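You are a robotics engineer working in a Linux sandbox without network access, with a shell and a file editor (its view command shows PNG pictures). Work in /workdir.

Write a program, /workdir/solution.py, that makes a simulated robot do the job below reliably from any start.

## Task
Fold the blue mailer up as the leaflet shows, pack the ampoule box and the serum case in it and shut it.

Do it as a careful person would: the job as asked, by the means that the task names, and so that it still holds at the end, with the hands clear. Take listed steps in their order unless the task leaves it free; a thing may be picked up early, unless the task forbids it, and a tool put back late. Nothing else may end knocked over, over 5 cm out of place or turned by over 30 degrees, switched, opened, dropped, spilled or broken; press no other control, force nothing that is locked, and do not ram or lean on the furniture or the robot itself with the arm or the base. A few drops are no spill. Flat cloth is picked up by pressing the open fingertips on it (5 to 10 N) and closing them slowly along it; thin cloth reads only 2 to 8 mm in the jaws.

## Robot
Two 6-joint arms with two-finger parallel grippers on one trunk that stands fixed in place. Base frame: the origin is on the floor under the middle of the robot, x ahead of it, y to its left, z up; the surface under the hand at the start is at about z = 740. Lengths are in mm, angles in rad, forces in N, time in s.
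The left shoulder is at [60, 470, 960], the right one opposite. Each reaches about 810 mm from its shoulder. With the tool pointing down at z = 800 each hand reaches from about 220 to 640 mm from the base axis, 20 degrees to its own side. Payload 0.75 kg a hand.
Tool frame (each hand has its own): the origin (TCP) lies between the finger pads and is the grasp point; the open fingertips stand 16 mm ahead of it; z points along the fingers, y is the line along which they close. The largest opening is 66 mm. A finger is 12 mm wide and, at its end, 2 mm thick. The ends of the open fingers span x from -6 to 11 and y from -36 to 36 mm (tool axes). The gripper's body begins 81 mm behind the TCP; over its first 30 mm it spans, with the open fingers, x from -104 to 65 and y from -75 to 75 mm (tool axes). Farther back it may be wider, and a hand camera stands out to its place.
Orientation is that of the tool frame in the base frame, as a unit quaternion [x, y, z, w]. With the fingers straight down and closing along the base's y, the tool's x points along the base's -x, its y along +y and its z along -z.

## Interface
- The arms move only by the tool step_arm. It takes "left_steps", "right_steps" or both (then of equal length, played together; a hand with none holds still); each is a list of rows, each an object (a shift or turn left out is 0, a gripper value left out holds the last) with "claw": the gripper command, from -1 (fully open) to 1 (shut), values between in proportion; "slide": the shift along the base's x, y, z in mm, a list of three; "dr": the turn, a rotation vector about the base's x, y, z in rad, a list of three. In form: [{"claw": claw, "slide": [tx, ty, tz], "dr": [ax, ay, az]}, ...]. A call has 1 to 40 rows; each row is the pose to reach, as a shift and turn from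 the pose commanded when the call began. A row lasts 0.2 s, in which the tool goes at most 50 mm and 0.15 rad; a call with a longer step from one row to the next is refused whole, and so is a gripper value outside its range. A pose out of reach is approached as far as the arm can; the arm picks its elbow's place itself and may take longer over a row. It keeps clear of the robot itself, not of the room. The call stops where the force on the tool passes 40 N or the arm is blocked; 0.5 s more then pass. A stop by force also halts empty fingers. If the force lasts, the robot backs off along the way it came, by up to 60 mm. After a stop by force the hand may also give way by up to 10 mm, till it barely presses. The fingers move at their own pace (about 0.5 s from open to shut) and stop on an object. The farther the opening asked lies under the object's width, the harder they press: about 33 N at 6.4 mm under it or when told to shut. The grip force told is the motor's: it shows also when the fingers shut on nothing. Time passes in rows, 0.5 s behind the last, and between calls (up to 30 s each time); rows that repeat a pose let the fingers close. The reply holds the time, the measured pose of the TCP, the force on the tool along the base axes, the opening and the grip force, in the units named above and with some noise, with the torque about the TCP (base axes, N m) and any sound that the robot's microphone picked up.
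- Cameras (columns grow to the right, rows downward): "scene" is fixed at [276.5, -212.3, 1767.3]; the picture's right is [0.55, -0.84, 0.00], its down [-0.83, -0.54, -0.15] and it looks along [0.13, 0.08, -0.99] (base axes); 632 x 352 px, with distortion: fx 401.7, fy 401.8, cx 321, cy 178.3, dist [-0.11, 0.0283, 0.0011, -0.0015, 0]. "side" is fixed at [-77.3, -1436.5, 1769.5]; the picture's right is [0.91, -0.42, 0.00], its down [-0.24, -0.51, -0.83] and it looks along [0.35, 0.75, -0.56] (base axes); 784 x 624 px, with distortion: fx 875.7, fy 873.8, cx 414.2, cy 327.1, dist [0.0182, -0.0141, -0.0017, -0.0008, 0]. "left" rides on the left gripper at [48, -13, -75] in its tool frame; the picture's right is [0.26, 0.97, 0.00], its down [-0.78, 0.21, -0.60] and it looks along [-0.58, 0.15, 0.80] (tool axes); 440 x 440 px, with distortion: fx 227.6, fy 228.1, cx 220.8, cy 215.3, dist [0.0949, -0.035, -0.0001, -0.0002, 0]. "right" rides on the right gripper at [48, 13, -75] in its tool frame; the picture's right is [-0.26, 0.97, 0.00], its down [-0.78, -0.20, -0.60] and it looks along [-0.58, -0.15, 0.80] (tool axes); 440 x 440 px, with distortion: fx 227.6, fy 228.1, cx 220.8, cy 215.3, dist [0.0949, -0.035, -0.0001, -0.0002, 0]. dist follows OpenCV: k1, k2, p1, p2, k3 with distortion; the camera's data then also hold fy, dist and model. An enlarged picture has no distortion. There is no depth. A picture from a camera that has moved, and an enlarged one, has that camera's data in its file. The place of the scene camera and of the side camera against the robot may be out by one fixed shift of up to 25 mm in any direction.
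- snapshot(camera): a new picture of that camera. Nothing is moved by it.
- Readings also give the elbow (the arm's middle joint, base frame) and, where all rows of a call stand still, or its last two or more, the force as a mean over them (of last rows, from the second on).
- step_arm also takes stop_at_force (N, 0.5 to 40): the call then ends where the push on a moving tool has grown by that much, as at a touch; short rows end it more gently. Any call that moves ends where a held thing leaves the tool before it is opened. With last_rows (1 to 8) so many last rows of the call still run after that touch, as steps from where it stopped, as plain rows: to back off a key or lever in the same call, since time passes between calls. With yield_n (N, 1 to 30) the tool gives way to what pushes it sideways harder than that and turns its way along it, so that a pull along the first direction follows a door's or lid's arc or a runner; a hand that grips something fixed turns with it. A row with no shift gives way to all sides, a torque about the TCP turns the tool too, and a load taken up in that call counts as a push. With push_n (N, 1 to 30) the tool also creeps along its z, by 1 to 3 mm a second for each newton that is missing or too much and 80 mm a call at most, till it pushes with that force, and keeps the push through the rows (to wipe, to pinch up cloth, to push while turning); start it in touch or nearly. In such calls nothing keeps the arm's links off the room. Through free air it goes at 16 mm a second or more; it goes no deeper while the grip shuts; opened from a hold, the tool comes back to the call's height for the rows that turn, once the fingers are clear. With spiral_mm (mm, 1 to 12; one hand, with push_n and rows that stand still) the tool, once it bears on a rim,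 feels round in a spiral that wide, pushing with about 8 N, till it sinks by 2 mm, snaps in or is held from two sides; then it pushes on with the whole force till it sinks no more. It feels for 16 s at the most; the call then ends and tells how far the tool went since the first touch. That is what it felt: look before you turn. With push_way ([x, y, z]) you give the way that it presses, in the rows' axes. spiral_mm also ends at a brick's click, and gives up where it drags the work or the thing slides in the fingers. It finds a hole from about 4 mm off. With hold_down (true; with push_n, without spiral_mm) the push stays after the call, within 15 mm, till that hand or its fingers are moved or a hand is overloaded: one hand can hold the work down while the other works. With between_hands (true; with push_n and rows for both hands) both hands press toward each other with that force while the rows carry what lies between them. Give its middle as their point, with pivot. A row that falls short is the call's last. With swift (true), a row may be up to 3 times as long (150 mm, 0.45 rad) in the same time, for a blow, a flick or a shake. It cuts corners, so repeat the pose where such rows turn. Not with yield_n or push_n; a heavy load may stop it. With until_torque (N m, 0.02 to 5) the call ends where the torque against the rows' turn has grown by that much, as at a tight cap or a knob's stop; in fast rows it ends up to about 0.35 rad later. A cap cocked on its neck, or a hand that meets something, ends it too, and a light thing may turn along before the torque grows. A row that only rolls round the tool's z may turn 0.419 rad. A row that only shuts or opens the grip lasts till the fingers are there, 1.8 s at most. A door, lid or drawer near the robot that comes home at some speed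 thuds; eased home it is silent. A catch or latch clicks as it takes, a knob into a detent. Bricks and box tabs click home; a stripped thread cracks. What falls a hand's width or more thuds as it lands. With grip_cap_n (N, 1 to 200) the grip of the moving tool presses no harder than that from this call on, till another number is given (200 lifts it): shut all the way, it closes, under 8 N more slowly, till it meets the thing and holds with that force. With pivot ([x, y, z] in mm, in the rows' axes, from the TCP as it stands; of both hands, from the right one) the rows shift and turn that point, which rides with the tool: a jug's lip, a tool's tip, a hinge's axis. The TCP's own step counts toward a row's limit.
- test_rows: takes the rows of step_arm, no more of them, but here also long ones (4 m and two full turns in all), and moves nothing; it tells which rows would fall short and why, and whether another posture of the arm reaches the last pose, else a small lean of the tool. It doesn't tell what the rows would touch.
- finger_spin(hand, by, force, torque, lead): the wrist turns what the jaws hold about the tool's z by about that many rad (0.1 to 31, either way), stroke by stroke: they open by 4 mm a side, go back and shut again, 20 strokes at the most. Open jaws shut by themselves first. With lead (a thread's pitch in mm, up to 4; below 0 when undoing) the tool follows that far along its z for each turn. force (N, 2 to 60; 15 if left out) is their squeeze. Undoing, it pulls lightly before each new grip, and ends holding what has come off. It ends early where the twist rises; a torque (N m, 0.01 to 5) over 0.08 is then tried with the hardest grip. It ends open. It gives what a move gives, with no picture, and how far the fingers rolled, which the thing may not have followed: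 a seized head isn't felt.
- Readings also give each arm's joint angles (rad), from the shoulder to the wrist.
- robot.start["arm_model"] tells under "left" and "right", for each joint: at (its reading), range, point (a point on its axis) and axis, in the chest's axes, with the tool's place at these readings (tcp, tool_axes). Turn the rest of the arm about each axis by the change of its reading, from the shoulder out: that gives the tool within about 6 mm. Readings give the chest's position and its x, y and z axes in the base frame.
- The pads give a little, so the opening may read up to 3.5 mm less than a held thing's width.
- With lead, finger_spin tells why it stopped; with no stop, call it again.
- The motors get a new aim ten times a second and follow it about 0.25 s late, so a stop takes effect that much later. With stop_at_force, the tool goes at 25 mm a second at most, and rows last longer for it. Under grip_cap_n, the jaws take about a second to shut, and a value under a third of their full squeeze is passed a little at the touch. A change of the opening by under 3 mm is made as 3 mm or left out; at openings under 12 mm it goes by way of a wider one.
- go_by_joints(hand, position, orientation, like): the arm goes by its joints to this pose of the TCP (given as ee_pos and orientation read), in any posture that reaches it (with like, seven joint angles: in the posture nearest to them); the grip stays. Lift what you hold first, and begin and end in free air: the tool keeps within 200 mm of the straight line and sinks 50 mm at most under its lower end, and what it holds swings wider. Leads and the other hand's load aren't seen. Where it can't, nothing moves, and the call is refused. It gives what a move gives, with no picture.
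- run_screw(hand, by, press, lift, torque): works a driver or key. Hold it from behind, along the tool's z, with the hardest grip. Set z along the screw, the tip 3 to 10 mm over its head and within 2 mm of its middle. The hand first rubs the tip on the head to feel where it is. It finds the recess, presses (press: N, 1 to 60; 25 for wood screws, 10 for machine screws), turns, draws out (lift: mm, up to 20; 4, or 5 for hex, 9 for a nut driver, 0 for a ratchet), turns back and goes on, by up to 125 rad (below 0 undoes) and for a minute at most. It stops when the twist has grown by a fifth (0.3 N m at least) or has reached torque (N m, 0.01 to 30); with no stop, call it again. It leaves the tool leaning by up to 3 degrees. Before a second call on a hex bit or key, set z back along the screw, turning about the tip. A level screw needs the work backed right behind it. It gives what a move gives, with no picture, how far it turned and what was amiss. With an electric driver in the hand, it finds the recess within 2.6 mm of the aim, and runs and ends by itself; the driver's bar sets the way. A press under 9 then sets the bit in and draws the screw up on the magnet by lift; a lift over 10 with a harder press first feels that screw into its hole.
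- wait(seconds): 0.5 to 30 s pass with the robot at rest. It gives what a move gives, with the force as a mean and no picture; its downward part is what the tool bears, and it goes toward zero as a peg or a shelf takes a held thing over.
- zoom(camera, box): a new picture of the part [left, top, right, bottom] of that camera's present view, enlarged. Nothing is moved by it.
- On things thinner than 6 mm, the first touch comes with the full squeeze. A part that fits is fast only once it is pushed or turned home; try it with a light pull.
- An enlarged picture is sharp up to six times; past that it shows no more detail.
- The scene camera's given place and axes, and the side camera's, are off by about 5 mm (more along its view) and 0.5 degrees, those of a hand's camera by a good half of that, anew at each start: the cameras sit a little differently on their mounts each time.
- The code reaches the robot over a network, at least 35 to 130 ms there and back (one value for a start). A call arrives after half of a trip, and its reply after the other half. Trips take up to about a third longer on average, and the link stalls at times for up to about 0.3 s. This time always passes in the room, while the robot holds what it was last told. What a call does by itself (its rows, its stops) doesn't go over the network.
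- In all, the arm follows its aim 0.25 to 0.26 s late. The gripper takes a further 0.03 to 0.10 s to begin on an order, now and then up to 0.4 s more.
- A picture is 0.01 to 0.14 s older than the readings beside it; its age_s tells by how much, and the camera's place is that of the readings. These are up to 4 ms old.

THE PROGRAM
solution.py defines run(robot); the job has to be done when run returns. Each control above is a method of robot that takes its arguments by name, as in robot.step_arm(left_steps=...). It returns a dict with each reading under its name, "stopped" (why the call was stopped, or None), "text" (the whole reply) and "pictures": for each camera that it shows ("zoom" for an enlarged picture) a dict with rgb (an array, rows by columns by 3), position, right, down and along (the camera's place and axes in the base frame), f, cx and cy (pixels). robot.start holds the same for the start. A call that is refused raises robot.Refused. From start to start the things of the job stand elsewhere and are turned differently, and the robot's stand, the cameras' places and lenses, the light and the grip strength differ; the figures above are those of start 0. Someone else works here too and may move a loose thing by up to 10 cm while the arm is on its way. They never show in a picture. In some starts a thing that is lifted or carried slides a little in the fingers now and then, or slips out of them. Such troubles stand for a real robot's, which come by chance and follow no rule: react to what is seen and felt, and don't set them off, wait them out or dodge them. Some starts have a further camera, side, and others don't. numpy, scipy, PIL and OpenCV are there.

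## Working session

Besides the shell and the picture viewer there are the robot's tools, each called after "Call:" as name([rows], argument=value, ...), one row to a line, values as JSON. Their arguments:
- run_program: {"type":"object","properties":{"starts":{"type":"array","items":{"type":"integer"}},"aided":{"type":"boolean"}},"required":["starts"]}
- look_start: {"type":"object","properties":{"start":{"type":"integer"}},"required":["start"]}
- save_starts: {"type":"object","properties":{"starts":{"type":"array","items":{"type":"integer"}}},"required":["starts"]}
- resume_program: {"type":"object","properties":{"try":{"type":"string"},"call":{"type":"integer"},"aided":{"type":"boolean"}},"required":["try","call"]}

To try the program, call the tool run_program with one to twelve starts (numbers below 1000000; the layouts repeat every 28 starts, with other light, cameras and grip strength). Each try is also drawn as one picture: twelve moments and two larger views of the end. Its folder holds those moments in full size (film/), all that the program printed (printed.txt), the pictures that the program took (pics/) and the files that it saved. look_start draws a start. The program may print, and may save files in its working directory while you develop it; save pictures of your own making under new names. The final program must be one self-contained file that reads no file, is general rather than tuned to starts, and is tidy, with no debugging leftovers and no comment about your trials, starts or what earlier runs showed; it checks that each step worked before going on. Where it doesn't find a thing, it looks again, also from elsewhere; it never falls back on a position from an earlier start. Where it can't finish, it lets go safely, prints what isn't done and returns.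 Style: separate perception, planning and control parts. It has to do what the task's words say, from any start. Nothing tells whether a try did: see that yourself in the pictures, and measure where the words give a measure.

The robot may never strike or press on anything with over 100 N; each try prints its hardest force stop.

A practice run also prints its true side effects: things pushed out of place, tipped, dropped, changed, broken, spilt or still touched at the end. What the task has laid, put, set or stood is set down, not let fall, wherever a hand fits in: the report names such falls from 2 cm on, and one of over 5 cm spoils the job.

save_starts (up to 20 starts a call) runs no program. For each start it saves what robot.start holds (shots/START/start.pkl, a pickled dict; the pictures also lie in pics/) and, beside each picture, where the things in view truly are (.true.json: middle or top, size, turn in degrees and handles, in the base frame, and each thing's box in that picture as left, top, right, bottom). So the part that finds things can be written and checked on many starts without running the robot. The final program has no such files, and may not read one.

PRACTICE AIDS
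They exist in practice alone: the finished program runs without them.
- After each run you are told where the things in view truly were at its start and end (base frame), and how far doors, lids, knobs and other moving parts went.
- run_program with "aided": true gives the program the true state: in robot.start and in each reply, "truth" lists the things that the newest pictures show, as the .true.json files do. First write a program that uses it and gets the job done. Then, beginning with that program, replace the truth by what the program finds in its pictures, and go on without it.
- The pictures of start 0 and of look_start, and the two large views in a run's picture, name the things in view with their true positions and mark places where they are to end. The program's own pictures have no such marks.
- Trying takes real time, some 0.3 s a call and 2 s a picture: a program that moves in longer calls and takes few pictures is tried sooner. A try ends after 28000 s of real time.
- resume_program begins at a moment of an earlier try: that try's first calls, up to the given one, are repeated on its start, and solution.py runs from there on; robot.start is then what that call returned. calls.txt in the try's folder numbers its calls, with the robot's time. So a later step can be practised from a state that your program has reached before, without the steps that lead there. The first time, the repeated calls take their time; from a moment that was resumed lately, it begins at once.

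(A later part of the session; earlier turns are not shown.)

```bash
cd /workdir/dev/v2; cat d_plan.py
```

```text
# ====================================================================== planning

OPEN, SHUT = 66.0, 0.0
WALL_TOP = 65.0


class Unreachable(Exception):
    pass


def shell(near, far, pitch=11.0):
    """Points on the sides and ends of a tapered block between two rectangles (x0, x1, y0, y1, z)."""
    near, far, out = np.array(near, float), np.array(far, float), []
    layers = math.ceil(abs(near[4] - far[4]) / pitch) + 1
    for k, t in enumerate(np.linspace(0, 1, layers)):
        x0, x1, y0, y1, z = near + t * (far - near)
        xs, ys = (np.linspace(a, b, math.ceil(abs(b - a) / pitch) + 1) for a, b in ((x0, x1), (y0, y1)))
        out += [(x, y, z) for x in xs for y in ys if k in (0, layers - 1) or x in (x0, x1) or y in (y0, y1)]
    return np.array(out)


FINGER = np.vstack([shell((-3, 8, 0, 2, 16), (-23, 25, 5, 26, -32)), shell((-31, 31, 7, 26, -46), (-27, 27, 7, 26, -80), 16)])
PALM = np.vstack([shell((-25, 25, -75, 75, -81), (-25, 25, -75, 75, -111), 17), shell((-104, -25, -25, 25, -81), (-104, -25, -25, 25, -135), 17),
                  shell((25, 65, -25, 25, -72), (25, 65, -25, 25, -100), 17), shell((-35, 35, -35, 35, -111), (-35, 35, -35, 35, -220), 24)])


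def hull(T, opening):
    finger = FINGER + [0, opening / 2, 0]
    return apply(T, np.vstack([finger, finger * [1, -1, 1], PALM]))


def posture(hand, T):
    """The joint angles for a pose; the wrist is always bent the same way, so that it never passes through its straight line."""
    for q in ARMS[hand].solutions(T):
        if q[4] > 0 and ARMS[hand].margin(q) > 0.02:
            return q
    raise Unreachable('the %s hand cannot reach where it has to' % hand)


def off_fixtures(pts):
    """How far points are from the robot's stand, the leaflet, and the things at the table's left end."""
    x, y, z = (pts - UP * TABLE_Z).T
    return np.min([np.maximum(x - 183, z - 92), 640 + z / 4 - x, np.maximum(330 - y, z - 90)])


def ease(hand, poses):
    """How freely the arm takes the poses: 1 where it is clear of the fixtures, its full stretch, its limits and a straight wrist."""
    arm = ARMS[hand]
    try:
        path = [posture(hand, T) for T in poses]
    except Unreachable:
        return -9.0
    slack = [(arm.upper + arm.fore - np.linalg.norm(arm.links(q)[1] - arm.shoulder)) / 20 for q in path]
    return min(1.0, *slack, *(min(arm.margin(q) / 0.15, q[4] / 0.4) for q in path), *(off_fixtures(hull(T, OPEN)) / 15 for T in poses))


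def joint_line(a, b, step=0.07):
    n = max(1, math.ceil(np.max(np.abs(b - a) * [1, 1, 1, 0.6, 0.6, 0.55]) / step))
    return a + (b - a) * (np.arange(1, n + 1) / n)[:, None]


def bearing(azimuth):
    return np.array([math.cos(rad(azimuth)), math.sin(rad(azimuth)), 0.0])


def pointing(azimuth, tilt, roll, lean=0.0):
    """Tool rotation: the fingers tilt from straight down towards the azimuth and close across it (roll 0, 180) or along it (90)."""
    along = bearing(azimuth) * math.sin(rad(tilt)) - UP * math.cos(rad(tilt))
    return rot(EX, rad(lean)) @ rot(along, rad(roll)) @ axes(along, bearing(azimuth - 90))


def rest_pose(hand):
    return frame(pointing(0, 0, 180), [330, SIDE[hand] * 430, 1020])


def lookouts(hands):
    """Hands and poses from which to look over the table."""
    for x, y, roll in ((330, 430, 180), (400, 330, 90), (400, 330, 270), (300, 150, 180)):
        for hand in hands:
            yield hand, frame(pointing(0, 0, roll), [x, SIDE[hand] * y, 1020])


class Room:
    """What a hand keeps clear of on its way: the table with what stands on and round it, the mailer and the other hand."""
    MARGIN = 25.0

    def __init__(self, hand, mailer, other_hand, load):
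        self.hand, self.mailer, self.other_hand = hand, mailer, cKDTree(other_hand)
        self.load = np.zeros((0, 3)) if load is None else load.corners()

    def clearance(self, T, opening):
        pts = np.vstack([hull(T, opening), apply(T, self.load)])
        table, other = pts[:, 2].min() - TABLE_Z - 25, self.other_hand.query(pts, distance_upper_bound=80)[0].min() - 12
        return min(table, other, off_fixtures(pts), self.mailer.distance(pts).min() if self.mailer else np.inf)

    def shortfall(self, path, opening):
        """By how much a joint path comes too near to something; near its ends it may be as near as they are."""
        poses = [ARMS[self.hand].forward(q) for q in (*path[::2], path[-1])]
        have = np.array([self.clearance(T, opening) for T in poses])
        gone = np.cumsum([0] + [gap(A, B) @ np.array([1, 80]) for A, B in zip(poses, poses[1:])])
        need = np.minimum(self.MARGIN, np.minimum(have[0] + 0.1 * gone, have[-1] + 0.1 * (gone[-1] - gone)) - 3)
        return np.max(need - have)

    def route(self, start, goal, opening):
        """A joint path from one posture to another: straight if that is free, else by a wider way."""
        arm, best = ARMS[self.hand], None
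        for out, up in ((0, 0), (0, 50), (60, 30), (0, 120), (130, 40), (100, 120), (200, 100), (0, 200)):
            try:
                via = [posture(self.hand, shifted(arm.forward(q), [0, SIDE[self.hand] * out, up])) for q in (start, goal)]
            except Unreachable:
                continue
            stops = [start, *via, goal] if out or up else [start, goal]
            path = np.vstack([start] + [joint_line(a, b) for a, b in zip(stops, stops[1:])])
            found = self.shortfall(path, opening), path[1:]
            best = found if best is None or found[0] < best[0] else best
            if best[0] <= 0:
                break
        if best is None or best[0] > 18:
            raise Unreachable('the %s hand has no free way' % self.hand)
        return best[1]

    def vantages(self, focus):
        """Poses from which the hand's camera sees a point well, the best first."""
        for azimuth, tilt, distance in ((70, 23, 260), (115, 23, 260), (45, 15, 250), (90, 5, 250), (80, 15, 310), (60, 0, 290)):
            R = pointing(-SIDE[self.hand] * azimuth, tilt, 180)
            T = frame(R, focus - R @ (np.array([-0.42, 0.11 * SIDE[self.hand], 0.9]) * distance + [48, -13 * SIDE[self.hand], -75]))
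            if ease(self.hand, [T]) > 0.7 and self.clearance(T, OPEN) > self.MARGIN:
                yield T


def survey_postures(hand, mailer, count=8):
    """Postures, as unlike each other as may be, in which the hand's camera looks at the flat blank."""
    arm, found = ARMS[hand], []
    for X, Y, azimuth, tilt, roll in itertools.product((20, 130), (-20, 70), range(0, 360, 60), (10, 40), range(0, 360, 45)):
        R = pointing(azimuth, tilt, roll)
        along = R @ [-0.58, 0.15 * SIDE[hand], 0.8]
        T = frame(R, apply(mailer.T, [-SIDE[hand] * X, Y, 0]) + along / min(along[2], -0.1) * 190 - R @ [48, -13 * SIDE[hand], -75])
        if along[2] < -0.78 and T[2, 3] > TABLE_Z + 90 and 290 < T[0, 3] < 500:
            found += [q for q in arm.solutions(T) if arm.margin(q) > 0.2 and q[4] > 0.45 and abs(q[3]) < 1.3 and abs(q[5]) < 2.4]
    if len(found) < count:
        raise Unreachable('the %s hand cannot look at the mailer' % hand)
    found, chosen = np.array(found), [posture(hand, rest_pose(hand))]
    for _ in range(count):
        chosen.append(found[np.argmax(np.min([np.linalg.norm((found - q) * [2, 1, 1, 1.5, 1.5, 0.6], axis=1) for q in chosen], axis=0))])
    return sorted(chosen[1:], key=lambda q: q[5] * SIDE[hand])


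class Stroke:
    """Poses for a hand to pass, with the opening of the fingers and the force that they are to exert (one, or one for each pose).

    With a pace, the poses are corners of a path that is taken in steps of that length. The last pose is held for dwell more rows.
    settle marks an end in free air, where the arm's sag can be measured; cap limits the grip.
    A plan is a list of strokes; the first one is reached by any free way."""

    def __init__(self, poses, opening=None, push=None, pace=None, dwell=0, settle=False, cap=200):
        self.poses = poses if isinstance(poses, list) else [poses]
        self.opening, self.push, self.pace, self.dwell, self.settle, self.cap = opening, push, pace, dwell, settle, cap


class Bench:
    """The mailer as one hand works on it: plans are written for the right side and mirrored for the left hand."""

    def __init__(self, hand, mailer):
        self.hand, self.mailer, self.mirror = hand, mailer, np.diag([-SIDE[hand], 1, 1])

    def name(self, part):
        return part if part in PANELS else self.hand + ' ' + part

    def angle(self, part):
        return self.mailer.angles[self.name(part)]

    def upright(self):
        return min(self.angle('back'), self.angle('front'))

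    def on(self, part, point, angles):
        """Where a point of the flat blank gets to when some creases have the given angles."""
        folded = self.mailer.placed(np.eye(4)).folded({self.name(crease): angle for crease, angle in angles.items()})
        return self.mirror @ apply(folded.frames()[self.name(part)], self.mirror @ point)

    def lift(self, part, X, Y):
        """How far a point of the flat blank has risen."""
        return self.on(part, [X, Y, 0], {})[2]

    def vec(self, v):
        return self.mailer.T[:3, :3] @ self.mirror @ np.asarray(v, float)

    def pose(self, R, tip, finger=0.0):
        """The tool's pose with a fingertip, which stands that far along the tool's y, at the given point."""
        flip = self.mirror[0, 0]
        R = self.mirror @ R @ np.diag([1, flip, 1])
        return self.mailer.T @ frame(R, self.mirror @ np.asarray(tip, float) - R @ [2.5, finger * flip, 16])


# Where a hand holds the mailer down: the point, the ways in which the fingers may stand (azimuths, tilts, roll, lean), opening, force.
HOLDS = {'outer wall': ((135, -10, 3.5), ((150, 180, 210, 240), (5, 12, 20, 28, 36), 180, 0), SHUT, 12),
         'floor side': ((55, 0, 3.5), ((180, 165, 195), (20, 28, 12, 36), 180, 0), OPEN, 15),
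         'lid': ((45, 190, 3.5), ((180, 165, 150), (20, 28, 36, 44), 180, 0), OPEN, 15),
         'floor front': ((60, -35, 3.5), ((155, 170, 140), (20, 28, 12), 180, 0), 50, 15),
         'floor back': ((25, 25, 3.5), ((180, 170), (44,), 180, 0), 30, 18),
         'inner wall': ((182, -10, 3.5), ((180, 165, 195), (32, 38, 26), 180, 0), 50, 15),
         'floor middle': ((30, -5, 3.5), ((180,), (0,), 90, 10), 44, 15),
         'floor end': ((45, -3, 3.5), ((180,), (4,), 0, 6), 36, 16),
         'wall top': ((87, -20, WALL_TOP + 1), ((170,), (30, 24), 180, 0), 36, 18),
         'wall top, aslant': ((91, -18, WALL_TOP), ((176,), (48,), 180, 0), 56, 17)}


def hold_pose(bench, hold, then=np.eye(4)):
    """The pose for a hold, and its ease there and after the move 'then'."""
    point, (azimuths, tilts, roll, lean), _, _ = HOLDS[hold]
    found = []
    for tilt, azimuth in itertools.product(tilts, azimuths):
        R = pointing(azimuth, tilt, roll, lean)
        T = bench.pose(R, point + R[:, 0] * 5.5 * np.sign(R[2, 0]))
        found.append((T, ease(bench.hand, [T, then @ T, shifted(T, UP * 110 - T[:3, 2] * 40)])))
    return max(found, key=lambda pair: pair[1])


def plan_hold(T, hold):
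    opening, force = HOLDS[hold][2:]
    return [Stroke(shifted(T, UP * 100 - T[:3, 2] * 40), opening), Stroke(shifted(T, UP * 12), pace=20, settle=True),
            Stroke([shifted(T, UP * 6), T, T, T, T], push=np.outer([0, 0, 0.3, 0.7, 1], -UP * force))]


def plan_release(T, opening=None):
    loosen = [] if opening is None else [Stroke(shifted(T, UP * 2), opening, pace=20, dwell=2)]
    return loosen + [Stroke([shifted(T, UP * 10), shifted(T, UP * 10 - T[:3, 2] * 110)], pace=20)]


def slide_moves(mailer, place):
    """Moves that take the mailer to a place, keeping it as far from the leaflet as its start and its goal allow."""
    def near_edge(T):
        return np.vstack(mailer.placed(T).outlines())[:, 0].min()

    way, first, last = line(mailer.T, place, 8, 0.04), near_edge(mailer.T), near_edge(place)
    shares = np.minimum(np.arange(1, len(way) + 1) / len(way) * (2 if last < first else 1), 1)
    return [shifted(T, EX * (first + (last - first) * share - near_edge(T))) @ inv(mailer.T) for T, share in zip(way, shares)]


def plan_slide(mailer, place):
    """For each hand the hold and its pose, and the moves that slide the mailer to a place; a hand alone only shifts it."""
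    def grips(moves):
        found = {}
        for hand in HANDS:
            bench = Bench(hand, mailer)
            if not 10 < bench.angle('outer') < 80:
                hold = 'outer wall' if bench.angle('outer') < 10 else 'wall top'
                T, freedom = hold_pose(bench, hold, moves[-1])
                found.update({hand: (hold, T)} if freedom > 0.2 else {})
        return found, moves

    both = grips(slide_moves(mailer, place))
    return both if len(both[0]) == 2 else grips(slide_moves(mailer, frame(mailer.T[:3, :3], (place[:3, 3] + mailer.T[:3, 3]) / 2)))


def plan_pry(bench, flap):
    """Breaks a flat flap's crease: one finger nicks the edge off the table, then gets under it and lifts it."""
    edge, azimuth, length, top, finger = {'inner': ((221.6, 0, 0), 180, 63, 48, 1), 'wing': ((134.8, 192, 0), 180, 53, 31, 1),
                                          'front': ((30, -121, 0), 90, 62, 39, -1)}[flap]
    R, out = pointing(azimuth, 9, 90 * finger), -bearing(azimuth)

    def at(angle, off, up=0.0):
        arc = (out * math.cos(rad(angle)) + UP * math.sin(rad(angle))) * (length + off)
        return bench.pose(R, edge - out * length + arc + UP * (1.5 + up), 33 * finger)

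    plan, inward = [Stroke(at(0, 15, 80), OPEN)], -bench.vec(out)
    for cap, angles in ((4, [2, 4]), (5, np.linspace(3, top, 9))):
        plan += [Stroke(at(0, 6, 10), pace=15, dwell=2, settle=True),
                 Stroke([at(0, 4, up) for up in (4, 0, -1.5, -1.5)], push=np.outer([0, 0, 1, 2], -UP)),
                 Stroke(at(0, 3, -1.5), 44, push=inward * 1.5 - UP * 3, dwell=4, cap=cap),
                 Stroke([at(angle, 2) for angle in angles], push=inward * 2.5, cap=cap),
                 Stroke(at(angles[-1], 10), OPEN, pace=3, dwell=2, cap=cap)]
    return plan + [Stroke(at(top, 15, 40), pace=30)]


def plan_back(bench, top):
    """Folds the back wall, with one finger under the lid's wing."""
    marks, turns = [0, 15, 80, 145], [pointing(180, 55, 90), pointing(180, 55, 90, 15), pointing(180, 45, 0), pointing(180, 45, 0, -5)]

    def at(angle):
        k = max(1, np.searchsorted(marks, angle))
        R = blend(frame(turns[k - 1]), frame(turns[k]), (angle - marks[k - 1]) / (marks[k] - marks[k - 1]))[:3, :3]
        return bench.pose(R, bench.on('lid', [100, 192, -1], {'back': angle, 'lid': min(8, angle)}) + UP * max(0, 5 - 2 * angle), 33)

    def wedge(X, Z):
        return bench.pose(turns[0], [X, 192, Z], 33)

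    first, last, aside = bench.angle('back') - 12, 0.58 * top - 26, bench.vec([90, 0, 30])
    if first < 8:
        first, plan = 1, [Stroke(wedge(165, 60), OPEN), Stroke(wedge(148, 11), pace=15, settle=True), Stroke([wedge(140, 4), wedge(100, 4)], pace=5)]
    else:
        plan = [Stroke(shifted(at(first), aside), OPEN), Stroke(at(first), pace=15)]
    angles = [angle for angle in (1, 2, 3, 4, 6, 8, 10, 12, *np.arange(15, top, 4), top) if angle >= first]
    return plan + [Stroke([at(angle) for angle in (*angles, *np.arange(top - 6, last, -6))] + [at(last)], pace=30), Stroke(shifted(at(last), aside), pace=30)]


def plan_front(bench):
    """Folds the front wall, with one finger behind it."""
    def at(tip):
        return bench.pose(pointing(90, 9, -90), tip, -33)

    def behind(angle, radius, off):
        return bench.on('front', [80, -59 - radius, 1.5 - off], {'front': angle})

    low, over = np.arange(10, 60, 5), np.arange(110, 141, 5)
    return [Stroke(at([80, -135, 90]), OPEN), Stroke([at([80, -130, 30]), at([80, -128, 10])], pace=15, settle=True), Stroke(at([80, -123, 1]), pace=5),
            Stroke([at(behind(a, 62, 0) - UP * 9) for a in low], push=[bench.vec(EY) * np.interp(a, [35, 60], [3, 1]) for a in low]),
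            Stroke([at(behind(a, 48, 2.5)) for a in (75, 90, 105)], pace=8),
            Stroke([at(behind(a, 48, 2.5)) for a in over], push=[bench.vec(behind(a, 48, -1) - behind(a, 48, 2)) for a in over]),
            Stroke([at(behind(a, 48, 2.5)) for a in range(130, 59, -10)] + [at([80, -95, 45]), at([80, -95, 120])], pace=15)]


def plan_ear(bench, wall):
    """Pokes an ear in from the side and on against its wall, with shut fingers."""
    way, azimuths = (1, [175, 175, 168]) if wall == 'back' else (-1, [178, 184, 195])

    def at(angle):
        point = [89.8 + np.interp(angle, [100, 150], [38, 32]), way * (59 + np.interp(angle, [-25, 0, 100], [46, 40, 30])), -2]
        R = pointing(np.interp(angle, [0, 90, 150], azimuths), np.interp(angle, [-12, 60, 130], [52, 57, 59]), 180)
        return bench.pose(R, bench.on(wall + ' ear', point, {wall + ' ear': angle}))

    path = [at(angle) for angle in (min(-25, bench.angle(wall + ' ear') - 20), -10, *np.linspace(5, 152, 14))]
    return [Stroke(shifted(path[0], bench.vec([50, 0, 25])), SHUT), Stroke(path[0], pace=20, settle=True), Stroke(path, pace=30),
            Stroke(path[:7:-1] + [shifted(path[8], -path[8][:3, 2] * 80)], pace=30)]


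def plan_cinch(bench):
    """Lays the fingers on the top edges of one side's ears and closes them: that stands both walls upright and holds the mailer."""
    def corner(wall, angle, ear):
        return bench.on(wall + ' ear', [134.8, 108.9 if wall == 'back' else -108.9, 1.5], {wall: angle, wall + ' ear': ear})

    def across(rear, fore):
        opening, y = min(OPEN, np.linalg.norm(rear - fore) - 5), unit(rear - fore)
        R = axes(np.cross(y, np.cross(pointing(180, 70.5, 0)[:, 2], y)), -y)
        return bench.pose(R, rear - R @ [14.4, -2.5, -25], -opening / 2), opening

    back, front, back_ear, front_ear = (bench.angle(part) for part in ('back', 'front', 'back ear', 'front ear'))
    fore = corner('front', front, front_ear)
    spanned = next((a for a in np.arange(back, 95) if np.linalg.norm(corner('back', a, back_ear) - fore) < 71), 95)

    def hooked(angle, lift, up=0.0):
        rear, way = corner('back', angle, back_ear) + UP * up, fore - corner('back', spanned, back_ear)
        way[2] = fore[2] + lift + up - rear[2]
        return across(rear, rear + unit(way) * 71)[0]

    closing = [across(corner('back', a, b), corner('front', c, d))
               for a, b, c, d in dense([(spanned, back_ear, front, front_ear), (96, 100, 92, 100)], 8)[1:]]
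    return [Stroke(shifted(hooked(back, 11, 45), bench.vec([30, 0, 0])), OPEN), Stroke(hooked(back, 11, 10), pace=15, settle=True),
            Stroke([hooked(back, 11, up) for up in (5, 0, 0, 0)], push=np.outer([0, 1, 3, 4], -UP)),
            Stroke([hooked(angle, 11) for angle in np.linspace(back, spanned, 8)], push=-UP * 4),
            Stroke([hooked(spanned, lift) for lift in (7, 3, 0, -1, -1)], push=np.outer([4, 4, 5, 6, 7], -UP)),
            Stroke([T for T, _ in closing], [opening for _, opening in closing], push=np.outer(np.linspace(8, 14, 8), -UP))]


def under_flap(bench, outer, inner, along, off):
    """A point behind a side flap's inner wall; inner is the sum of its two upper creases."""
    return bench.on('inner', [161.1 + along, 0, 1.5 - off], {'outer': outer, 'top': inner / 2, 'inner': inner / 2})


def plan_raise_side(bench):
    """Wedges a finger deep under a side flap and raises the outer wall; then the finger goes up the flap and bends it inward."""
    def at(X, Z, tilt=52):
        return bench.pose(pointing(178, tilt, 90, np.interp(Z, [15, 60], [0, 8])), [X, -15, Z], 33)

    low = np.clip(bench.lift('inner', 221.6, 0) / 2, 3.5, 7)
    raising = [at(93.2 + 86 * math.cos(angle), 1.5 + 86 * math.sin(angle)) for angle in np.radians(np.linspace(8, 95, 22))]
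    keys = [(86, 87, 52), (79, 98, 52), (67, 97, 52), (55, 89, 52), (47, 78, 50), (44, 67, 48)][:6 if bench.upright() > 83 else 4]
    bending = [at(*key) for key in dense(keys, 3)[1:]]
    return [Stroke(at(255, 70), OPEN), Stroke(at(236, low + 8), pace=15, settle=True), Stroke([at(228, low), at(205, low), at(181, 9)], pace=5),
            Stroke(raising + bending), Stroke([at(55, 92), at(85, 112), at(150, 120), at(220, 110)], pace=15)]


def plan_roll_side(bench):
    """Three plans: to roll a side flap over the ears and squeeze its two walls together; to press its tabs home; or else to back out."""
    def behind(outer, inner, opening=OPEN, off=2.5):
        overhang = 21 * math.tan(rad(max(0, 109 - outer - inner)))
        tip = under_flap(bench, outer, inner, np.interp(inner, [90, 140], [39, 45]), off + overhang)
        return bench.pose(pointing(180, np.interp(inner, [100, 140], [8, 0]), 90, 14), tip, -opening / 2)

    def astride(height, opening=9.0):
        return bench.pose(pointing(180, 0, 90, 14), [96, 0, height], max(opening, 9) / 2)

    first = np.array([bench.angle('outer'), bench.angle('top') + bench.angle('inner')])
    keys = [first + (np.array([90, max(95, first[1])]) - first) * share for share in (0, 0.25, 0.5, 0.75, 1)] + [(90, max(120, first[1])), (90, 140)]
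    wide, narrow = [60, 52, 45, 40], [36, 32, 28, 24, 20, 16, 12, 8, 4, 0, 0, 0]
    path, clear = [behind(*key) for key in dense(keys, 3)], shifted(behind(*first, off=25), UP * 25)
    rolling = [Stroke(shifted(path[0], bench.vec([70, -20, 40])), OPEN), Stroke([clear, behind(*first, off=12)], pace=15, settle=True), Stroke(path, pace=15),
               Stroke([behind(*keys[-1], opening) for opening in wide] + [astride(28, opening) for opening in narrow], wide + narrow, push=-UP * 2)]
    home = [*(Stroke(astride(height), push=-UP * force, dwell=2) for height, force in ((26, 8), (24, 14), (22, 20))),
            Stroke(astride(26), 30, pace=30, dwell=3), Stroke([astride(85), shifted(astride(100), bench.vec([130, -20, 15]))], pace=20)]
    return rolling, home, [Stroke(path[-1], OPEN, dwell=3), Stroke(path[::-1] + [shifted(clear, UP * 20), rolling[0].poses[0]], pace=25)]


def plan_seat(bench):
    """Presses a rolled wall's top strip down."""
    def at(X, Y, Z):
        return bench.pose(pointing(180, 0, 90, 14), [X, Y, Z])

    return [Stroke(at(200, -20, 110), SHUT), Stroke([at(87, 0, 100), at(87, 0, 75)], pace=20, settle=True),
            Stroke([at(87, 0, 70)] + [at(87, 0, WALL_TOP + 1)] * 5, push=np.outer([0, 0, 6, 14, 20, 20], -UP)),
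            Stroke([at(87, 0, 70), at(87, 0, 100), at(200, -20, 110)], pace=25)]


def plan_pinch_fold(at, first, top, away):
    """Pinches a flap and turns it about its crease; at(angle, off) is the pose for that, drawn off the flap by so much."""
    rest = first + 0.53 * (top - first)
    return [Stroke(shifted(at(first, 35), away), 36), Stroke(at(first, 35), pace=25, settle=True), Stroke(at(first, 0), pace=10),
            Stroke(at(first, 0), SHUT, dwell=3), Stroke([at(angle, 0) for angle in (*np.linspace(first, top, 17)[1:], *np.linspace(top, rest, 8))]),
            Stroke(at(rest, 0), 26, dwell=2), Stroke([at(rest, 32), shifted(at(rest, 32), away)], pace=20)]


def lid_lean(bench):
    return bench.angle('back') + bench.angle('lid') - 90


def plan_tuck(bench):
    def at(angle, off):
        return bench.pose(pointing(180, 88, 0, angle + lid_lean(bench)), bench.on('tuck', [58 + off, 264.9, 1.5], {'tuck': angle}))

    return plan_pinch_fold(at, bench.angle('tuck'), 112, bench.vec([75, 0, 0]))


def plan_bend_wing(bench, top):
    def at(angle, off):
        return bench.pose(pointing(180 - angle, 10, 180, lid_lean(bench)), bench.on('wing', [121.6, 203 + off, 1.5], {'wing': angle}))

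    return plan_pinch_fold(at, bench.angle('wing'), top, bench.vec([80, 0, 0]))


def plan_wing(bench, dwell):
    """Sweeps a wing in and squeezes it flat against the lid, so that it springs back to a right angle."""
    R = pointing(180, 72, 180)

    def at(angle, opening=OPEN):
        point = [81.6 + np.interp(angle, [60, 120], [42, 36]), np.interp(angle, [60, 120], [181, 188]), -2]
        return bench.pose(R, bench.on('wing', point, {'wing': angle}), opening / 2)

    first, aside = bench.angle('wing') - 50, bench.vec([85, 0, 20])
    squeeze = [(135, 54), (138, 42), (145, 30), (155, 21), (165, 14), (170, 10)]
    leave = [(160, 30), (140, 50), (120, OPEN), (100, OPEN), (85, OPEN), (70, OPEN)]
    return [Stroke(shifted(at(first), aside), OPEN), Stroke(at(first), pace=20, settle=True),
            Stroke([at(angle) for angle in np.linspace(first + 10, 135, 15)]),
            Stroke([at(*key) for key in squeeze + squeeze[-1:]], [opening for _, opening in squeeze] + [SHUT], dwell=dwell),
            Stroke([at(*key) for key in leave], [opening for _, opening in leave]), Stroke(shifted(at(70), aside), pace=25)]


def plan_shut(bench):
    """Two plans: one finger pushes the lid while the other keeps the tuck bent, until that is inside; then the lid is pushed home."""
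    def turn(lid):
        return pointing(180, 12, 0, np.interp(lid, [0, 50], [0, 18]))

    def on_lid(lid, Y):
        return bench.on('lid', [20, Y, -1.5], {'lid': lid})

    def span(lid, tuck):
        """The point on the tuck, and the opening and the place on the lid for the other finger."""
        point = bench.on('tuck', [20, 266.9, -1.5], {'lid': lid, 'tuck': tuck})
        ways = np.column_stack([turn(lid)[:, 1], on_lid(lid, 120) - on_lid(lid, 121)])
        opening, along = np.linalg.solve(ways[1:], (on_lid(lid, 120) - point)[1:])
        return point, np.clip(opening, 20, OPEN), 120 + along

    def forked(lid, tuck, opening=None):
        point, needed, _ = span(lid, tuck)
        return bench.pose(turn(lid), point, -(opening or needed) / 2)

    lid, tuck = bench.angle('lid'), bench.angle('tuck')
    keys = [(lid + 3, 100)] + [key for key in ((lid + 12, 108), (35, 110), (45, 114)) if lid + 11 < key[0] < 50]
    keys = dense(keys + [(max(53, lid + 5), 122), (max(58, lid + 6), 122), (63, 122), (68, 114)], 4)
    _, opening, Y = span(*keys[-1])

    def pushing(lid, opening=OPEN):
        return bench.pose(turn(lid), on_lid(lid, Y), opening / 2)

    first, widen = forked(lid, tuck, 56), np.linspace(opening, OPEN, 3)
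    guide = [Stroke(shifted(first, bench.vec([60, 15, 50])), 56), Stroke(shifted(first, UP * 30), pace=20, settle=True),
             Stroke([forked(lid, angle, 56) for angle in np.linspace(tuck, 95, 5)]),
             Stroke([forked(*key) for key in keys], [span(*key)[1] for key in keys])]
    home = [Stroke([pushing(68, opening) for opening in widen], widen), Stroke([pushing(angle) for angle in np.linspace(70, 90, 8)]),
            Stroke(pushing(90), push=-UP * 8, dwell=3), Stroke([pushing(88), pushing(60)], pace=5), Stroke(shifted(pushing(60), UP * 50), pace=20)]
    return guide, home


def plan_press_lid(bench):
    def at(Z):
        return bench.pose(pointing(180, 0, 90, 10), [0, -42, Z])

    return [Stroke(at(140), 50), Stroke(at(105), pace=20, settle=True), Stroke(at(68), pace=6),
            Stroke([at(66), at(64), at(64), at(64)], push=np.outer([2, 5, 10, 10], -UP)), Stroke([at(66), at(120)], pace=6)]


def grasp_pose(block, way):
    """Fingers across a block's width; way tells which of its ends the hand faces, and how far the hand leans along it."""
    R = rot(UP, rad(heading(block.T) + way[0])) @ pointing(180, 0, 90, way[1])
    return frame(R, block.T[:3, 3] - R @ [2.5, 0, 16] - UP * 4)


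def easiest_way(hand, block):
    def merit(way):
        T = grasp_pose(block, way)
        return ease(hand, [T, shifted(T, UP * 100)]) + 0.05 * T[0, 0] + 0.02 * way[1]

    return max(itertools.product((90, -90), (14, 5, -4)), key=merit)


def in_the_way(block):
    """Whether a block lies where the flat blank and the hands beside it have to go."""
    x, y, _ = block.corners().T
    return bool(np.any((y > -365) & (y < np.interp(x, [440, 500], [290, 175]))))


def leaves_room(block):
    """Whether a block, given in the mailer's frame, lies flat in the box and clear of the lid's flaps."""
    X, Y, Z = block.corners().T
    return np.abs(X).max() < 76 and Y.min() > -53 and Y.max() < 60 and Z.max() < 25 and np.ptp(X) < 66


def plan_shove(bench, start, end):
    """Pushes what lies in the box away from the hand's side, with the back of the shut fingers."""
    def at(X, Z):
        return bench.pose(pointing(180, 8, 90, 14), [X, 4, Z])

    return [Stroke(at(190, 110), SHUT), Stroke([at(start + 15, 100), at(start + 15, 30)], pace=20, settle=True),
            Stroke([at(start + 12, 11), at(end + 5.5, 11), at(start + 15, 14)], pace=5), Stroke([at(start + 15, 100), at(190, 110)], pace=25)]
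```

```bash
cd /workdir/dev/v2; cat c_see.py
```

```text
# ====================================================================== perception

TABLE_SPAN = ((110.0, 740.0), (-620.0, 420.0))


class Camera:
    """One picture with its lens and the place that the robot tells for it."""

    def __init__(self, pic):
        self.rgb = pic['rgb']
        self.T = frame(Rot.from_matrix(np.column_stack([pic['right'], pic['down'], pic['along']])).as_matrix(), pic['position'])
        self.K = np.array([[pic['f'], 0, pic['cx']], [0, pic.get('fy', pic['f']), pic['cy']], [0, 0, 1.0]])
        self.dist = np.array(pic.get('dist', np.zeros(5)), float)
        self.size = np.array(self.rgb.shape[1::-1])

    def pixels(self, seen):
        """Where points, given in the camera's frame, lie in the picture."""
        z = np.maximum(seen[:, 2], 1e-3)
        x, y = np.clip(seen[:, 0] / z, -4, 4), np.clip(seen[:, 1] / z, -4, 4)
        k1, k2, p1, p2, k3 = self.dist
        r2 = np.minimum(x * x + y * y, 2.2)
        g = 1 + r2 * (k1 + r2 * (k2 + r2 * k3))
        u = x * g + 2 * p1 * x * y + p2 * (r2 + 2 * x * x)
        v = y * g + p1 * (r2 + 2 * y * y) + 2 * p2 * x * y
        return np.column_stack([self.K[0, 0] * u + self.K[0, 2], self.K[1, 1] * v + self.K[1, 2]])

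    def project(self, pts, eye):
        return self.pixels(apply(inv(eye), pts))

    def rays(self, px, eye):
        flat = cv2.undistortPoints(np.asarray(px, float).reshape(-1, 1, 2), self.K, self.dist).reshape(-1, 2)
        return np.column_stack([flat, np.ones(len(flat))]) @ eye[:3, :3].T

    def box_round(self, pts, eye):
        """The part of the picture (left, top, right, bottom) that holds the points."""
        px = self.project(pts, eye)
        low = np.clip(np.floor(px.min(0)), 0, self.size - 24)
        return [int(k) for k in (*low, *np.clip(np.ceil(px.max(0)), low + 24, self.size))]


def on_plane(origin, rays, z):
    return origin + rays * ((z - origin[2]) / np.minimum(rays[:, 2], -1e-3))[:, None]


def sample(image, px):
    px = np.asarray(px, np.float32)
    return cv2.remap(image, px[..., 0], px[..., 1], cv2.INTER_LINEAR, borderMode=cv2.BORDER_CONSTANT, borderValue=np.nan)


def blueness(rgb):
    return np.log((rgb[..., 2] + 8) / (rgb[..., 0] + 8))


def table_colour(cams):
    """The bare table's colour in one camera's pictures of the flat blank."""
    found = []
    for cam in cams:
        px = np.mgrid[2:cam.size[0]:3, 2:cam.size[1]:3].reshape(2, -1).T
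        at = on_plane(cam.T[:3, 3], cam.rays(px, cam.T), TABLE_Z)
        px = px[(np.abs(at[:, 0] - 420) < 200) & (np.abs(at[:, 1] + 100) < 420)]
        found.append(cam.rgb[px[:, 1], px[:, 0]].astype(float))
    rgb = np.vstack(found)
    rgb = rgb[rgb.max(1) > 0.5 * np.percentile(rgb.max(1), 90)]
    bare = blueness(rgb) < np.percentile(blueness(rgb), 97) - 0.3
    return np.median(rgb[bare] if bare.sum() > 50 else rgb, axis=0)


class View:
    """A picture, balanced so that the table is grey, and prepared for finding blue borders and the things to pack."""

    def __init__(self, name, cam, grey, joints=None):
        self.name, self.cam, self.joints = name, cam, joints
        self.rgb = cv2.GaussianBlur(cam.rgb.astype(np.float32), (0, 0), 0.7) * (160 / grey).astype(np.float32)
        self.blue = blueness(self.rgb)
        dark = ((self.rgb.max(2) < 85) & (self.blue < 0.27)).astype(np.uint8)
        self.robot = cv2.dilate(cv2.morphologyEx(dark, cv2.MORPH_OPEN, np.ones((7, 7))), np.ones((5, 5))).astype(np.float32)

    def borders(self, mailer, eye, only=None):
        """The model's visible borders of blue: panel numbers, points on the flat blank, pixels, and normals out of the blue."""
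        cam, pick = self.cam, np.isin(EDGE_PANEL, [NAMES.index(name) for name in only or NAMES])
        frames = inv(eye) @ np.array(list(mailer.frames().values()))
        panel, flat = EDGE_PANEL[pick], EDGE_POINT[pick]
        at = np.einsum('nij,nj->ni', frames[panel, :3, :3], flat) + frames[panel, :3, 3]
        along = np.einsum('nij,nj->ni', frames[panel, :3, :3], EDGE_TANGENT[pick])
        px = cam.pixels(at)
        keep = (at[:, 2] > 20) & (np.hypot(at[:, 0], at[:, 1]) < 1.4 * at[:, 2]) & (px > 3).all(1) & (px < cam.size - 4).all(1)
        panel, flat, at, along, px = panel[keep], flat[keep], at[keep], along[keep], px[keep]
        across = np.cross(at, along)
        across /= np.linalg.norm(across, axis=1, keepdims=True)
        normal = cam.pixels(at + along * 0.2) - px
        normal = normal[:, ::-1] * [1, -1] / (np.linalg.norm(normal, axis=1, keepdims=True) + 1e-9)
        normal *= np.sign(((cam.pixels(at + across * 0.2) - px) * normal).sum(1))[:, None]
        pixel = np.maximum(at[:, 2] / cam.K[0, 0], 0.3)[:, None]
        kind, depth = mailer.cast(eye[:3, 3], np.vstack([at + across * pixel * k for k in (-2.0, -0.4, 0.4, 2.0)]) @ eye[:3, :3].T)
        blue, depth = kind.reshape(4, -1) == BLUE, depth.reshape(4, -1)
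        unhidden = np.minimum(depth[1], depth[2]) > 1 - 6 / np.linalg.norm(at, axis=1)
        keep = (blue[0] == blue[1]) & (blue[2] == blue[3]) & (blue[1] != blue[2]) & unhidden
        normal *= np.where(blue[1], 1, -1)[:, None]
        return panel[keep], flat[keep], px[keep], normal[keep]

    def match(self, px, normal, reach):
        """How far along each normal the blue ends, whether such an end is seen, and whether the point is in plain view."""
        if not len(px):
            return np.zeros(0), np.zeros(0, bool), np.zeros(0, bool)
        s = np.arange(-reach - 3, reach + 3.1, 0.5)
        at = px[:, None] + normal[:, None] * s[None, :, None]
        blue, robot = sample(self.blue, at), sample(self.robot, at)
        fall = np.nan_to_num(blue[:, :-6] - blue[:, 6:])
        fall[(blue[:, :-6] < 0.3) | (blue[:, 6:] > 0.38) | ~(robot[:, 6:] < 0.5)] = 0
        i = np.clip(np.argmax(fall * (1 - 0.4 * (s[3:-3] / (reach + 1)) ** 2), axis=1), 3, fall.shape[1] - 4)
        rows = np.arange(len(px))[:, None]
        window = i[:, None] + 3 + np.arange(-5, 6)
        step = np.maximum(np.nan_to_num(blue[rows, window[:, :-1]] - blue[rows, window[:, 1:]]), 0) ** 2
        where = (step * (s[window[:, :-1]] + 0.25)).sum(1) / (step.sum(1) + 1e-9)
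        return where, fall[rows[:, 0], i] > 0.18, robot[:, len(s) // 2] < 0.5

    def paints(self):
        """For each thing to pack, the pixels that have its own colour: green or orange."""
        r, g, b = np.moveaxis(np.log(self.rgb + 8), 2, 0)
        return {'ampoule box': (g - r > 0.12) & (g - b > 0.1),
                'serum case': (r - g > 0.22) & (r - b > 0.42) & (g - b < 2.2 * (r - g)) & (self.rgb[..., 0] > 110)}

    def evidence(self, name):
        """For each pixel: 1 if it looks like the thing, -1 if it looks like something else, 0 if the robot hides it."""
        bright = self.rgb.mean(2)
        out = np.clip((-self.blue - 0.05) / 0.04 + np.maximum(bright - 170, 0) / 20, -1, 1)
        out[(bright < 105) & (self.blue < 0.27)] = 0
        for thing, paint in self.paints().items():
            out[paint] = 1 if thing == name else -1
        return out


class TableMap:
    """A picture as seen from straight above, on a level plane."""
    PITCH = 3.0

    def __init__(self, view, eye, z):
        (x0, x1), (y0, y1) = TABLE_SPAN
        self.origin, self.view, self.eye, self.z = np.array([x0, y0]), view, eye, z
        self.x, self.y = np.meshgrid(np.arange(x0, x1, self.PITCH), np.arange(y0, y1, self.PITCH))
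        pts = np.column_stack([self.x.ravel(), self.y.ravel(), np.full(self.x.size, z)])
        self.px = view.cam.project(pts, eye).reshape(*self.x.shape, 2)

    def of(self, image):
        return np.nan_to_num(sample(image.astype(np.float32), self.px))

    def cells(self, pts):
        """The cells that the points hide from the eye."""
        return (on_plane(self.eye[:3, 3], pts - self.eye[:3, 3], self.z)[:, :2] - self.origin) / self.PITCH

    def best(self, values):
        i = np.unravel_index(np.argmax(values), values.shape)
        return float(values[i]), self.x[i], self.y[i]


def fit_borders(views, state, spread, reaches, only=None):
    """Parameters x with state(x) = (mailer, camera poses) that lay the model's borders on the pictures' borders.

    Returns x, its standard errors, and for each view and panel the counts of border points in plain view and of those that fit."""
    def relative(x):
        mailer, eyes = state(x)
        return np.array([inv(eye) for eye in eyes])[:, None] @ np.array(list(mailer.frames().values()))

    x, spread = np.zeros(len(spread)), np.asarray(spread, float)
    for reach in reaches:
        (mailer, eyes), frames = state(x), relative(x)
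        slopes = np.array([(relative(x + d * 1e-3) - frames) / 1e-3 for d in np.diag(spread)])
        counts, r, J = np.zeros((len(views), len(NAMES), 2)), [], []
        for k, (view, eye) in enumerate(zip(views, eyes)):
            panel, flat, px, normal = view.borders(mailer, eye, only)
            where, seen, plain = view.match(px, normal, reach)
            np.add.at(counts[k], panel, np.column_stack([plain | seen, seen & (np.abs(where) < 1.8)]))
            panel, flat = panel[seen], np.column_stack([flat[seen], np.ones(seen.sum())])
            at = np.einsum('nij,nj->ni', frames[k, panel, :3], flat)
            lever = np.column_stack([((view.cam.pixels(at + d * 0.01) - px[seen]) * normal[seen]).sum(1) / 0.01 for d in np.eye(3)])
            r.append(-where[seen])
            J.append(np.einsum('ni,pnij,nj->np', lever, slopes[:, k, panel, :3], flat))
        r, J, z, dz = np.concatenate(r), np.vstack(J), x / spread, np.zeros(len(x))
        for soft in np.geomspace(reach / 2, max(0.7, reach / 8), 5):
            w = 0.5 / (1 + ((r + J @ dz) / soft) ** 2) ** 2 / max(1.0, soft) ** 2
            H = J.T @ (J * w[:, None]) + np.eye(len(x))
            dz = -np.linalg.solve(H, J.T @ (w * r) + z)
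        x = (z + dz) * spread
    return x, np.sqrt(np.diag(np.linalg.inv(H))) * spread, counts


def climb(value, x, steps, rounds=4):
    """A local maximum of value(x), found by ever smaller steps along each axis."""
    best = value(x)
    for scale in 0.5 ** np.arange(rounds):
        moves = np.vstack([np.diag(steps), -np.diag(steps)]) * scale
        for _ in range(12):
            values = [value(x + move) for move in moves]
            if max(values) <= best:
                break
            best, x = max(values), x + moves[np.argmax(values)]
    return x, best


class Silhouettes:
    """Judges where a block lies by how well its outline covers what looks like the thing in each picture."""

    def __init__(self, views, eyes, name, mailer, middle, radius=110):
        self.parts = []
        for view, eye in zip(views, eyes):
            left, top, right, bottom = view.cam.box_round(middle + Block.CORNERS * [2 * radius, 2 * radius, 60], eye)
            evidence = view.evidence(name)[top:bottom, left:right]
            px = np.mgrid[top:bottom, left:right][::-1].reshape(2, -1).T
            rays = view.cam.rays(px, eye)
            _, depth = mailer.cast(eye[:3, 3], rays)
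            hidden = np.isfinite(depth) & (eye[2, 3] + np.minimum(depth, 1e4) * rays[:, 2] > middle[2] + 4)
            evidence[hidden.reshape(evidence.shape)] = 0
            area = (np.linalg.norm(eye[:3, 3] - middle) / view.cam.K[0, 0]) ** 2
            self.parts.append((view.cam, eye, np.array([left, top]), evidence * area * (1.0 if view.name in HANDS else 0.4)))

    def cover(self, block):
        """The areas inside the outline that speak for and against the block."""
        total = np.zeros(2)
        for cam, eye, corner, evidence in self.parts:
            outline = cv2.convexHull(((cam.project(block.corners(), eye) - corner) * 8).astype(np.int32))
            inside = evidence[cv2.fillConvexPoly(np.zeros(evidence.shape, np.uint8), outline, 1, shift=3) > 0]
            total += inside[inside > 0].sum(), -inside[inside < 0].sum()
        return total

    def value(self, block):
        return self.cover(block) @ [1, -1]


def crease_ways(name):
    """The ways in which a crease may stand. Those of a side flap bend together, and it stays upright only with its tabs home."""
    if name.endswith('outer'):
        side = name.split()[0]
        pairs = [(0, upper) for upper in range(0, 30, 4)] + [(outer, upper) for outer in range(10, 72, 6) for upper in range(0, 2 * outer + 5, 12)]
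        return [{name: outer, side + ' top': upper * share, side + ' inner': upper * (1 - share)}
                for outer, upper, share in [(*pair, 0.65) for pair in pairs] + [(90, 180, 0.5)]]
    low, high, step = {'back': (0, 98, 2.5), 'front': (0, 100, 5), 'lid': (-9, 94, 3), 'ear': (-42, 135, 6)}.get(name.split()[-1], (-15, 125, 5))
    return [{name: angle} for angle in np.arange(low, high, step)]


class Sight:
    """What is known from the pictures: the mailer, and the errors of the arms' joints and of the cameras' mounts."""
    OFFSET = [0.02, 0.01, 0.01, 0.05, 0.05, 0.05]
    MOUNT = {'left': [2, 2, 4, 0.005, 0.005, 0.005], 'right': [2, 2, 4, 0.005, 0.005, 0.005], 'scene': [15, 15, 18, 0.01, 0.01, 0.01]}
    JITTER = np.array([0.5, 0.5, 0.5, 0.002, 0.002, 0.002])
    CREASES = [name for name in NAMES[1:] if not name.endswith('top')]

    def __init__(self):
        self.mailer = None
        self.grey = {}
        self.offset = {h: np.zeros(6) for h in HANDS}
        self.mount = {name: np.zeros(6) for name in self.MOUNT}

    def eye(self, view, offset=None, mount=None):
        """Where the camera truly stood."""
        T = view.cam.T @ nudge((mount or self.mount)[view.name])
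        if view.name not in HANDS:
            return T
        arm = ARMS[view.name]
        return arm.forward(view.joints + (offset or self.offset)[view.name]) @ inv(arm.forward(view.joints)) @ T

    def search(self, view, mailer):
        """The mailer, folded as given, wherever on the table its outline best covers blue, and the share that it covers."""
        table = TableMap(view, self.eye(view), TABLE_Z + BOARD)
        blue = table.of(np.where(view.robot > 0, 0, np.clip((view.blue - 0.3) / 0.1, -1, 1)))
        found, half = [], 110
        for yaw in range(-180, 180, 3):
            turned = mailer.placed(lying(*mailer.T[:3, 3], yaw))
            shape = np.zeros((2 * half + 1,) * 2, np.float32)
            for outline in turned.outlines():
                cells = table.cells(outline) - (turned.T[:2, 3] - table.origin) / table.PITCH + half
                cv2.fillPoly(shape, [np.round(cells * 8).astype(np.int32)], 1, shift=3)
            value, x, y = table.best(cv2.filter2D(blue, -1, shape, borderType=cv2.BORDER_CONSTANT))
            found.append((value, value / shape.sum(), x, y, yaw))
        _, share, x, y, yaw = max(found)
        return mailer.placed(lying(x, y, TABLE_Z, yaw)), share

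    def calibrate(self, views):
        """Fits the flat blank's place and the errors of joints and mounts; tells whether all the views agree with them."""
        def split(x):
            offset = {h: self.offset[h] + x[3 + 6 * i:9 + 6 * i] for i, h in enumerate(HANDS)}
            mount = {name: self.mount[name] + x[15 + 6 * i:21 + 6 * i] for i, name in enumerate(self.MOUNT)}
            return self.mailer.moved(x), offset, mount

        def state(x):
            mailer, offset, mount = split(x)
            return mailer, [self.eye(view, offset, mount) for view in views]

        spread = np.concatenate([[15, 15, 0.03], self.OFFSET, self.OFFSET, *self.MOUNT.values()])
        x, _, counts = fit_borders(views, state, spread, [36, 28, 20, 14, 10, 6, 4, 3, 3])
        shares = counts[..., 1].sum(1) / (counts[..., 0].sum(1) + 1)
        agree = np.sort(shares)[1] > 0.55 and min(shares[0], shares[-1]) > 0.55
        if agree:
            self.mailer, self.offset, self.mount = split(x)
        return agree

    def refine(self, views, mailer, slack, give, reaches, only=None):
        """Fits the mailer's place (within slack) and its creases (give: how far each may be off)."""
        eyes, n = [self.eye(view) for view in views], 3 + len(give)

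        def state(x):
            folded = mailer.moved(x).folded({name: mailer.angles[name] + d for name, d in zip(give, x[3:])})
            return folded, [eye @ nudge(x[n + 6 * k:]) for k, eye in enumerate(eyes)]

        spread = np.concatenate([[slack, slack, slack / 120], list(give.values()), np.tile(self.JITTER, len(views))])
        x, error, counts = fit_borders(views, state, spread, reaches, only)
        return Fit(state(x)[0], dict(zip(['x', 'y', 'yaw', *give], error)), counts.sum(0))

    def score(self, views, mailer, only, reach=4):
        """Border points that are seen where the model has them, less those that are missed."""
        total = 0.0
        for view in views:
            _, _, px, normal = view.borders(mailer, self.eye(view), only)
            where, seen, plain = view.match(px, normal, reach)
            total += (seen * (1.6 - (where / (reach + 1)) ** 2) - 0.6 * (plain | seen)).sum()
        return total

    def settle(self, views, mailer, doubts):
        """Fits the mailer from a guess; each doubt lists the ways in which some creases may stand, and the best is taken."""
        doubted = carried_by(name for ways in doubts for name in ways[0])
        sure = [name for name in NAMES if name not in doubted]
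        give = {name: 3.0 if abs(mailer.angles[name]) > 3 or name in doubted else 0.7 for name in self.CREASES}
        mailer = self.refine(views, mailer, 8, give, [18, 10, 5], sure).mailer
        for ways in doubts:
            moving = carried_by(ways[0])
            mailer = max((mailer.folded(way) for way in ways), key=lambda m: self.score(views, m, moving))
        return self.refine(views, mailer, 3, give, [8, 5, 3, 3])

    def doubt_misfits(self, views, fit):
        """Doubts the creases whose panels are not seen where the fit has them."""
        amiss = dict.fromkeys(name.replace('inner', 'outer') for name in self.CREASES if fit.amiss(name))
        return max(fit, self.settle(views, fit.mailer, [crease_ways(name) for name in amiss]), key=Fit.merit) if amiss else fit

    def regain(self, views, guess, table):
        """Seeks the mailer anew: it may lie anywhere in the view of the table, and its walls and lid may have sprung back."""
        stances = [{}]
        if guess.angles['lid'] > 30:
            stances += [{'lid': angle} for angle in (5, 35, 65, 90)]
        elif guess.angles['back'] > 10:
            stances += [{'back': angle} for angle in (5, 25, 45, 60, 75, 89)]
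        give = {name: 9.0 if guess.angles[name] > 10 else 1.0 for name in self.CREASES}
        starts = [self.search(table, guess.folded(stance))[0] for stance in stances]
        fits = sorted((self.refine(views, start, 15, give, [24, 16, 10, 6, 4]) for start in starts), key=Fit.merit)
        return max((self.doubt_misfits(views, fit) for fit in fits[-3:]), key=Fit.merit)

    def follow(self, views, guess, doubts, whole_table):
        """As settle; where the mailer isn't as guessed, it is sought in the view that whole_table gives."""
        fit = self.settle(views, guess, doubts)
        if fit.share() < 0.62:
            fit = max(fit, self.regain(views, guess, whole_table()), key=Fit.merit)
        return self.doubt_misfits(views, fit)

    def spot(self, views, name):
        """The place on the table with most of the thing's colour, or None."""
        found = []
        for view in views:
            table = TableMap(view, self.eye(view), TABLE_Z + 15)
            paint = cv2.morphologyEx(table.of(view.paints()[name]), cv2.MORPH_OPEN, np.ones((2, 2)))
            found.append(table.best(cv2.GaussianBlur(paint * (table.x < 680), (0, 0), 7)))
        amount, x, y = max(found)
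        return np.array([x, y, TABLE_Z + 10]) if amount > 0.04 else None

    def block(self, views, name, near):
        """The thing as it lies near a place, flat or on its long side, or None."""
        length, width, height = GOODS[name]
        floor = TABLE_Z + BOARD * (self.mailer.distance(near[None] * [1, 1, 0] + UP * TABLE_Z)[0] < 1)
        judge, found = Silhouettes(views, [self.eye(view) for view in views], name, self.mailer, near), []
        for size, favour in (((length, width, height), 1.0), ((length, height, width), 0.93)):
            def block(x):
                return Block(lying(near[0] + x[0], near[1] + x[1], floor + size[2] / 2, x[2]), size)

            starts = sorted(itertools.product(*[range(-36, 37, 18)] * 2, range(0, 180, 20)), key=lambda x: -judge.value(block(x)))
            for start in starts[:3]:
                x, value = climb(lambda x: judge.value(block(x)), np.array(start, float), [8, 8, 8], 5)
                found.append((value * favour, block(x)))
        best = max(found, key=lambda pair: pair[0])[1]
        pro, contra = judge.cover(best)
        return best if pro > 0.2 * length * width and contra < 0.3 * pro else None

    def bareness(self, view, place, radius):
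        """The share of the table round a place that shows nothing on it."""
        table = TableMap(view, self.eye(view), TABLE_Z)
        bare = (np.abs(view.blue) < 0.12) & (np.abs(view.rgb.mean(2) - 150) < 40)
        return table.of(bare)[np.hypot(table.x - place[0], table.y - place[1]) < radius].mean()


class Fit:
    """A fitted mailer, with the standard errors and, for each panel, the counts of borders in view and of those that fit."""

    def __init__(self, mailer, error, counts):
        self.mailer, self.error, self.counts = mailer, error, counts

    def share(self, names=NAMES):
        shown, fitting = self.counts[[NAMES.index(name) for name in names]].sum(0)
        return fitting / (shown + 3)

    def amiss(self, name):
        shown, fitting = self.counts[NAMES.index(name)]
        return shown > 12 and fitting < 0.45 * shown

    def sure(self, creases):
        return self.share() > 0.7 and all(self.error[name] < 1.5 and self.share(carried_by([name])) > 0.55 for name in creases)

    def merit(self):
        return self.counts.sum(0) @ [-0.4, 1]
```

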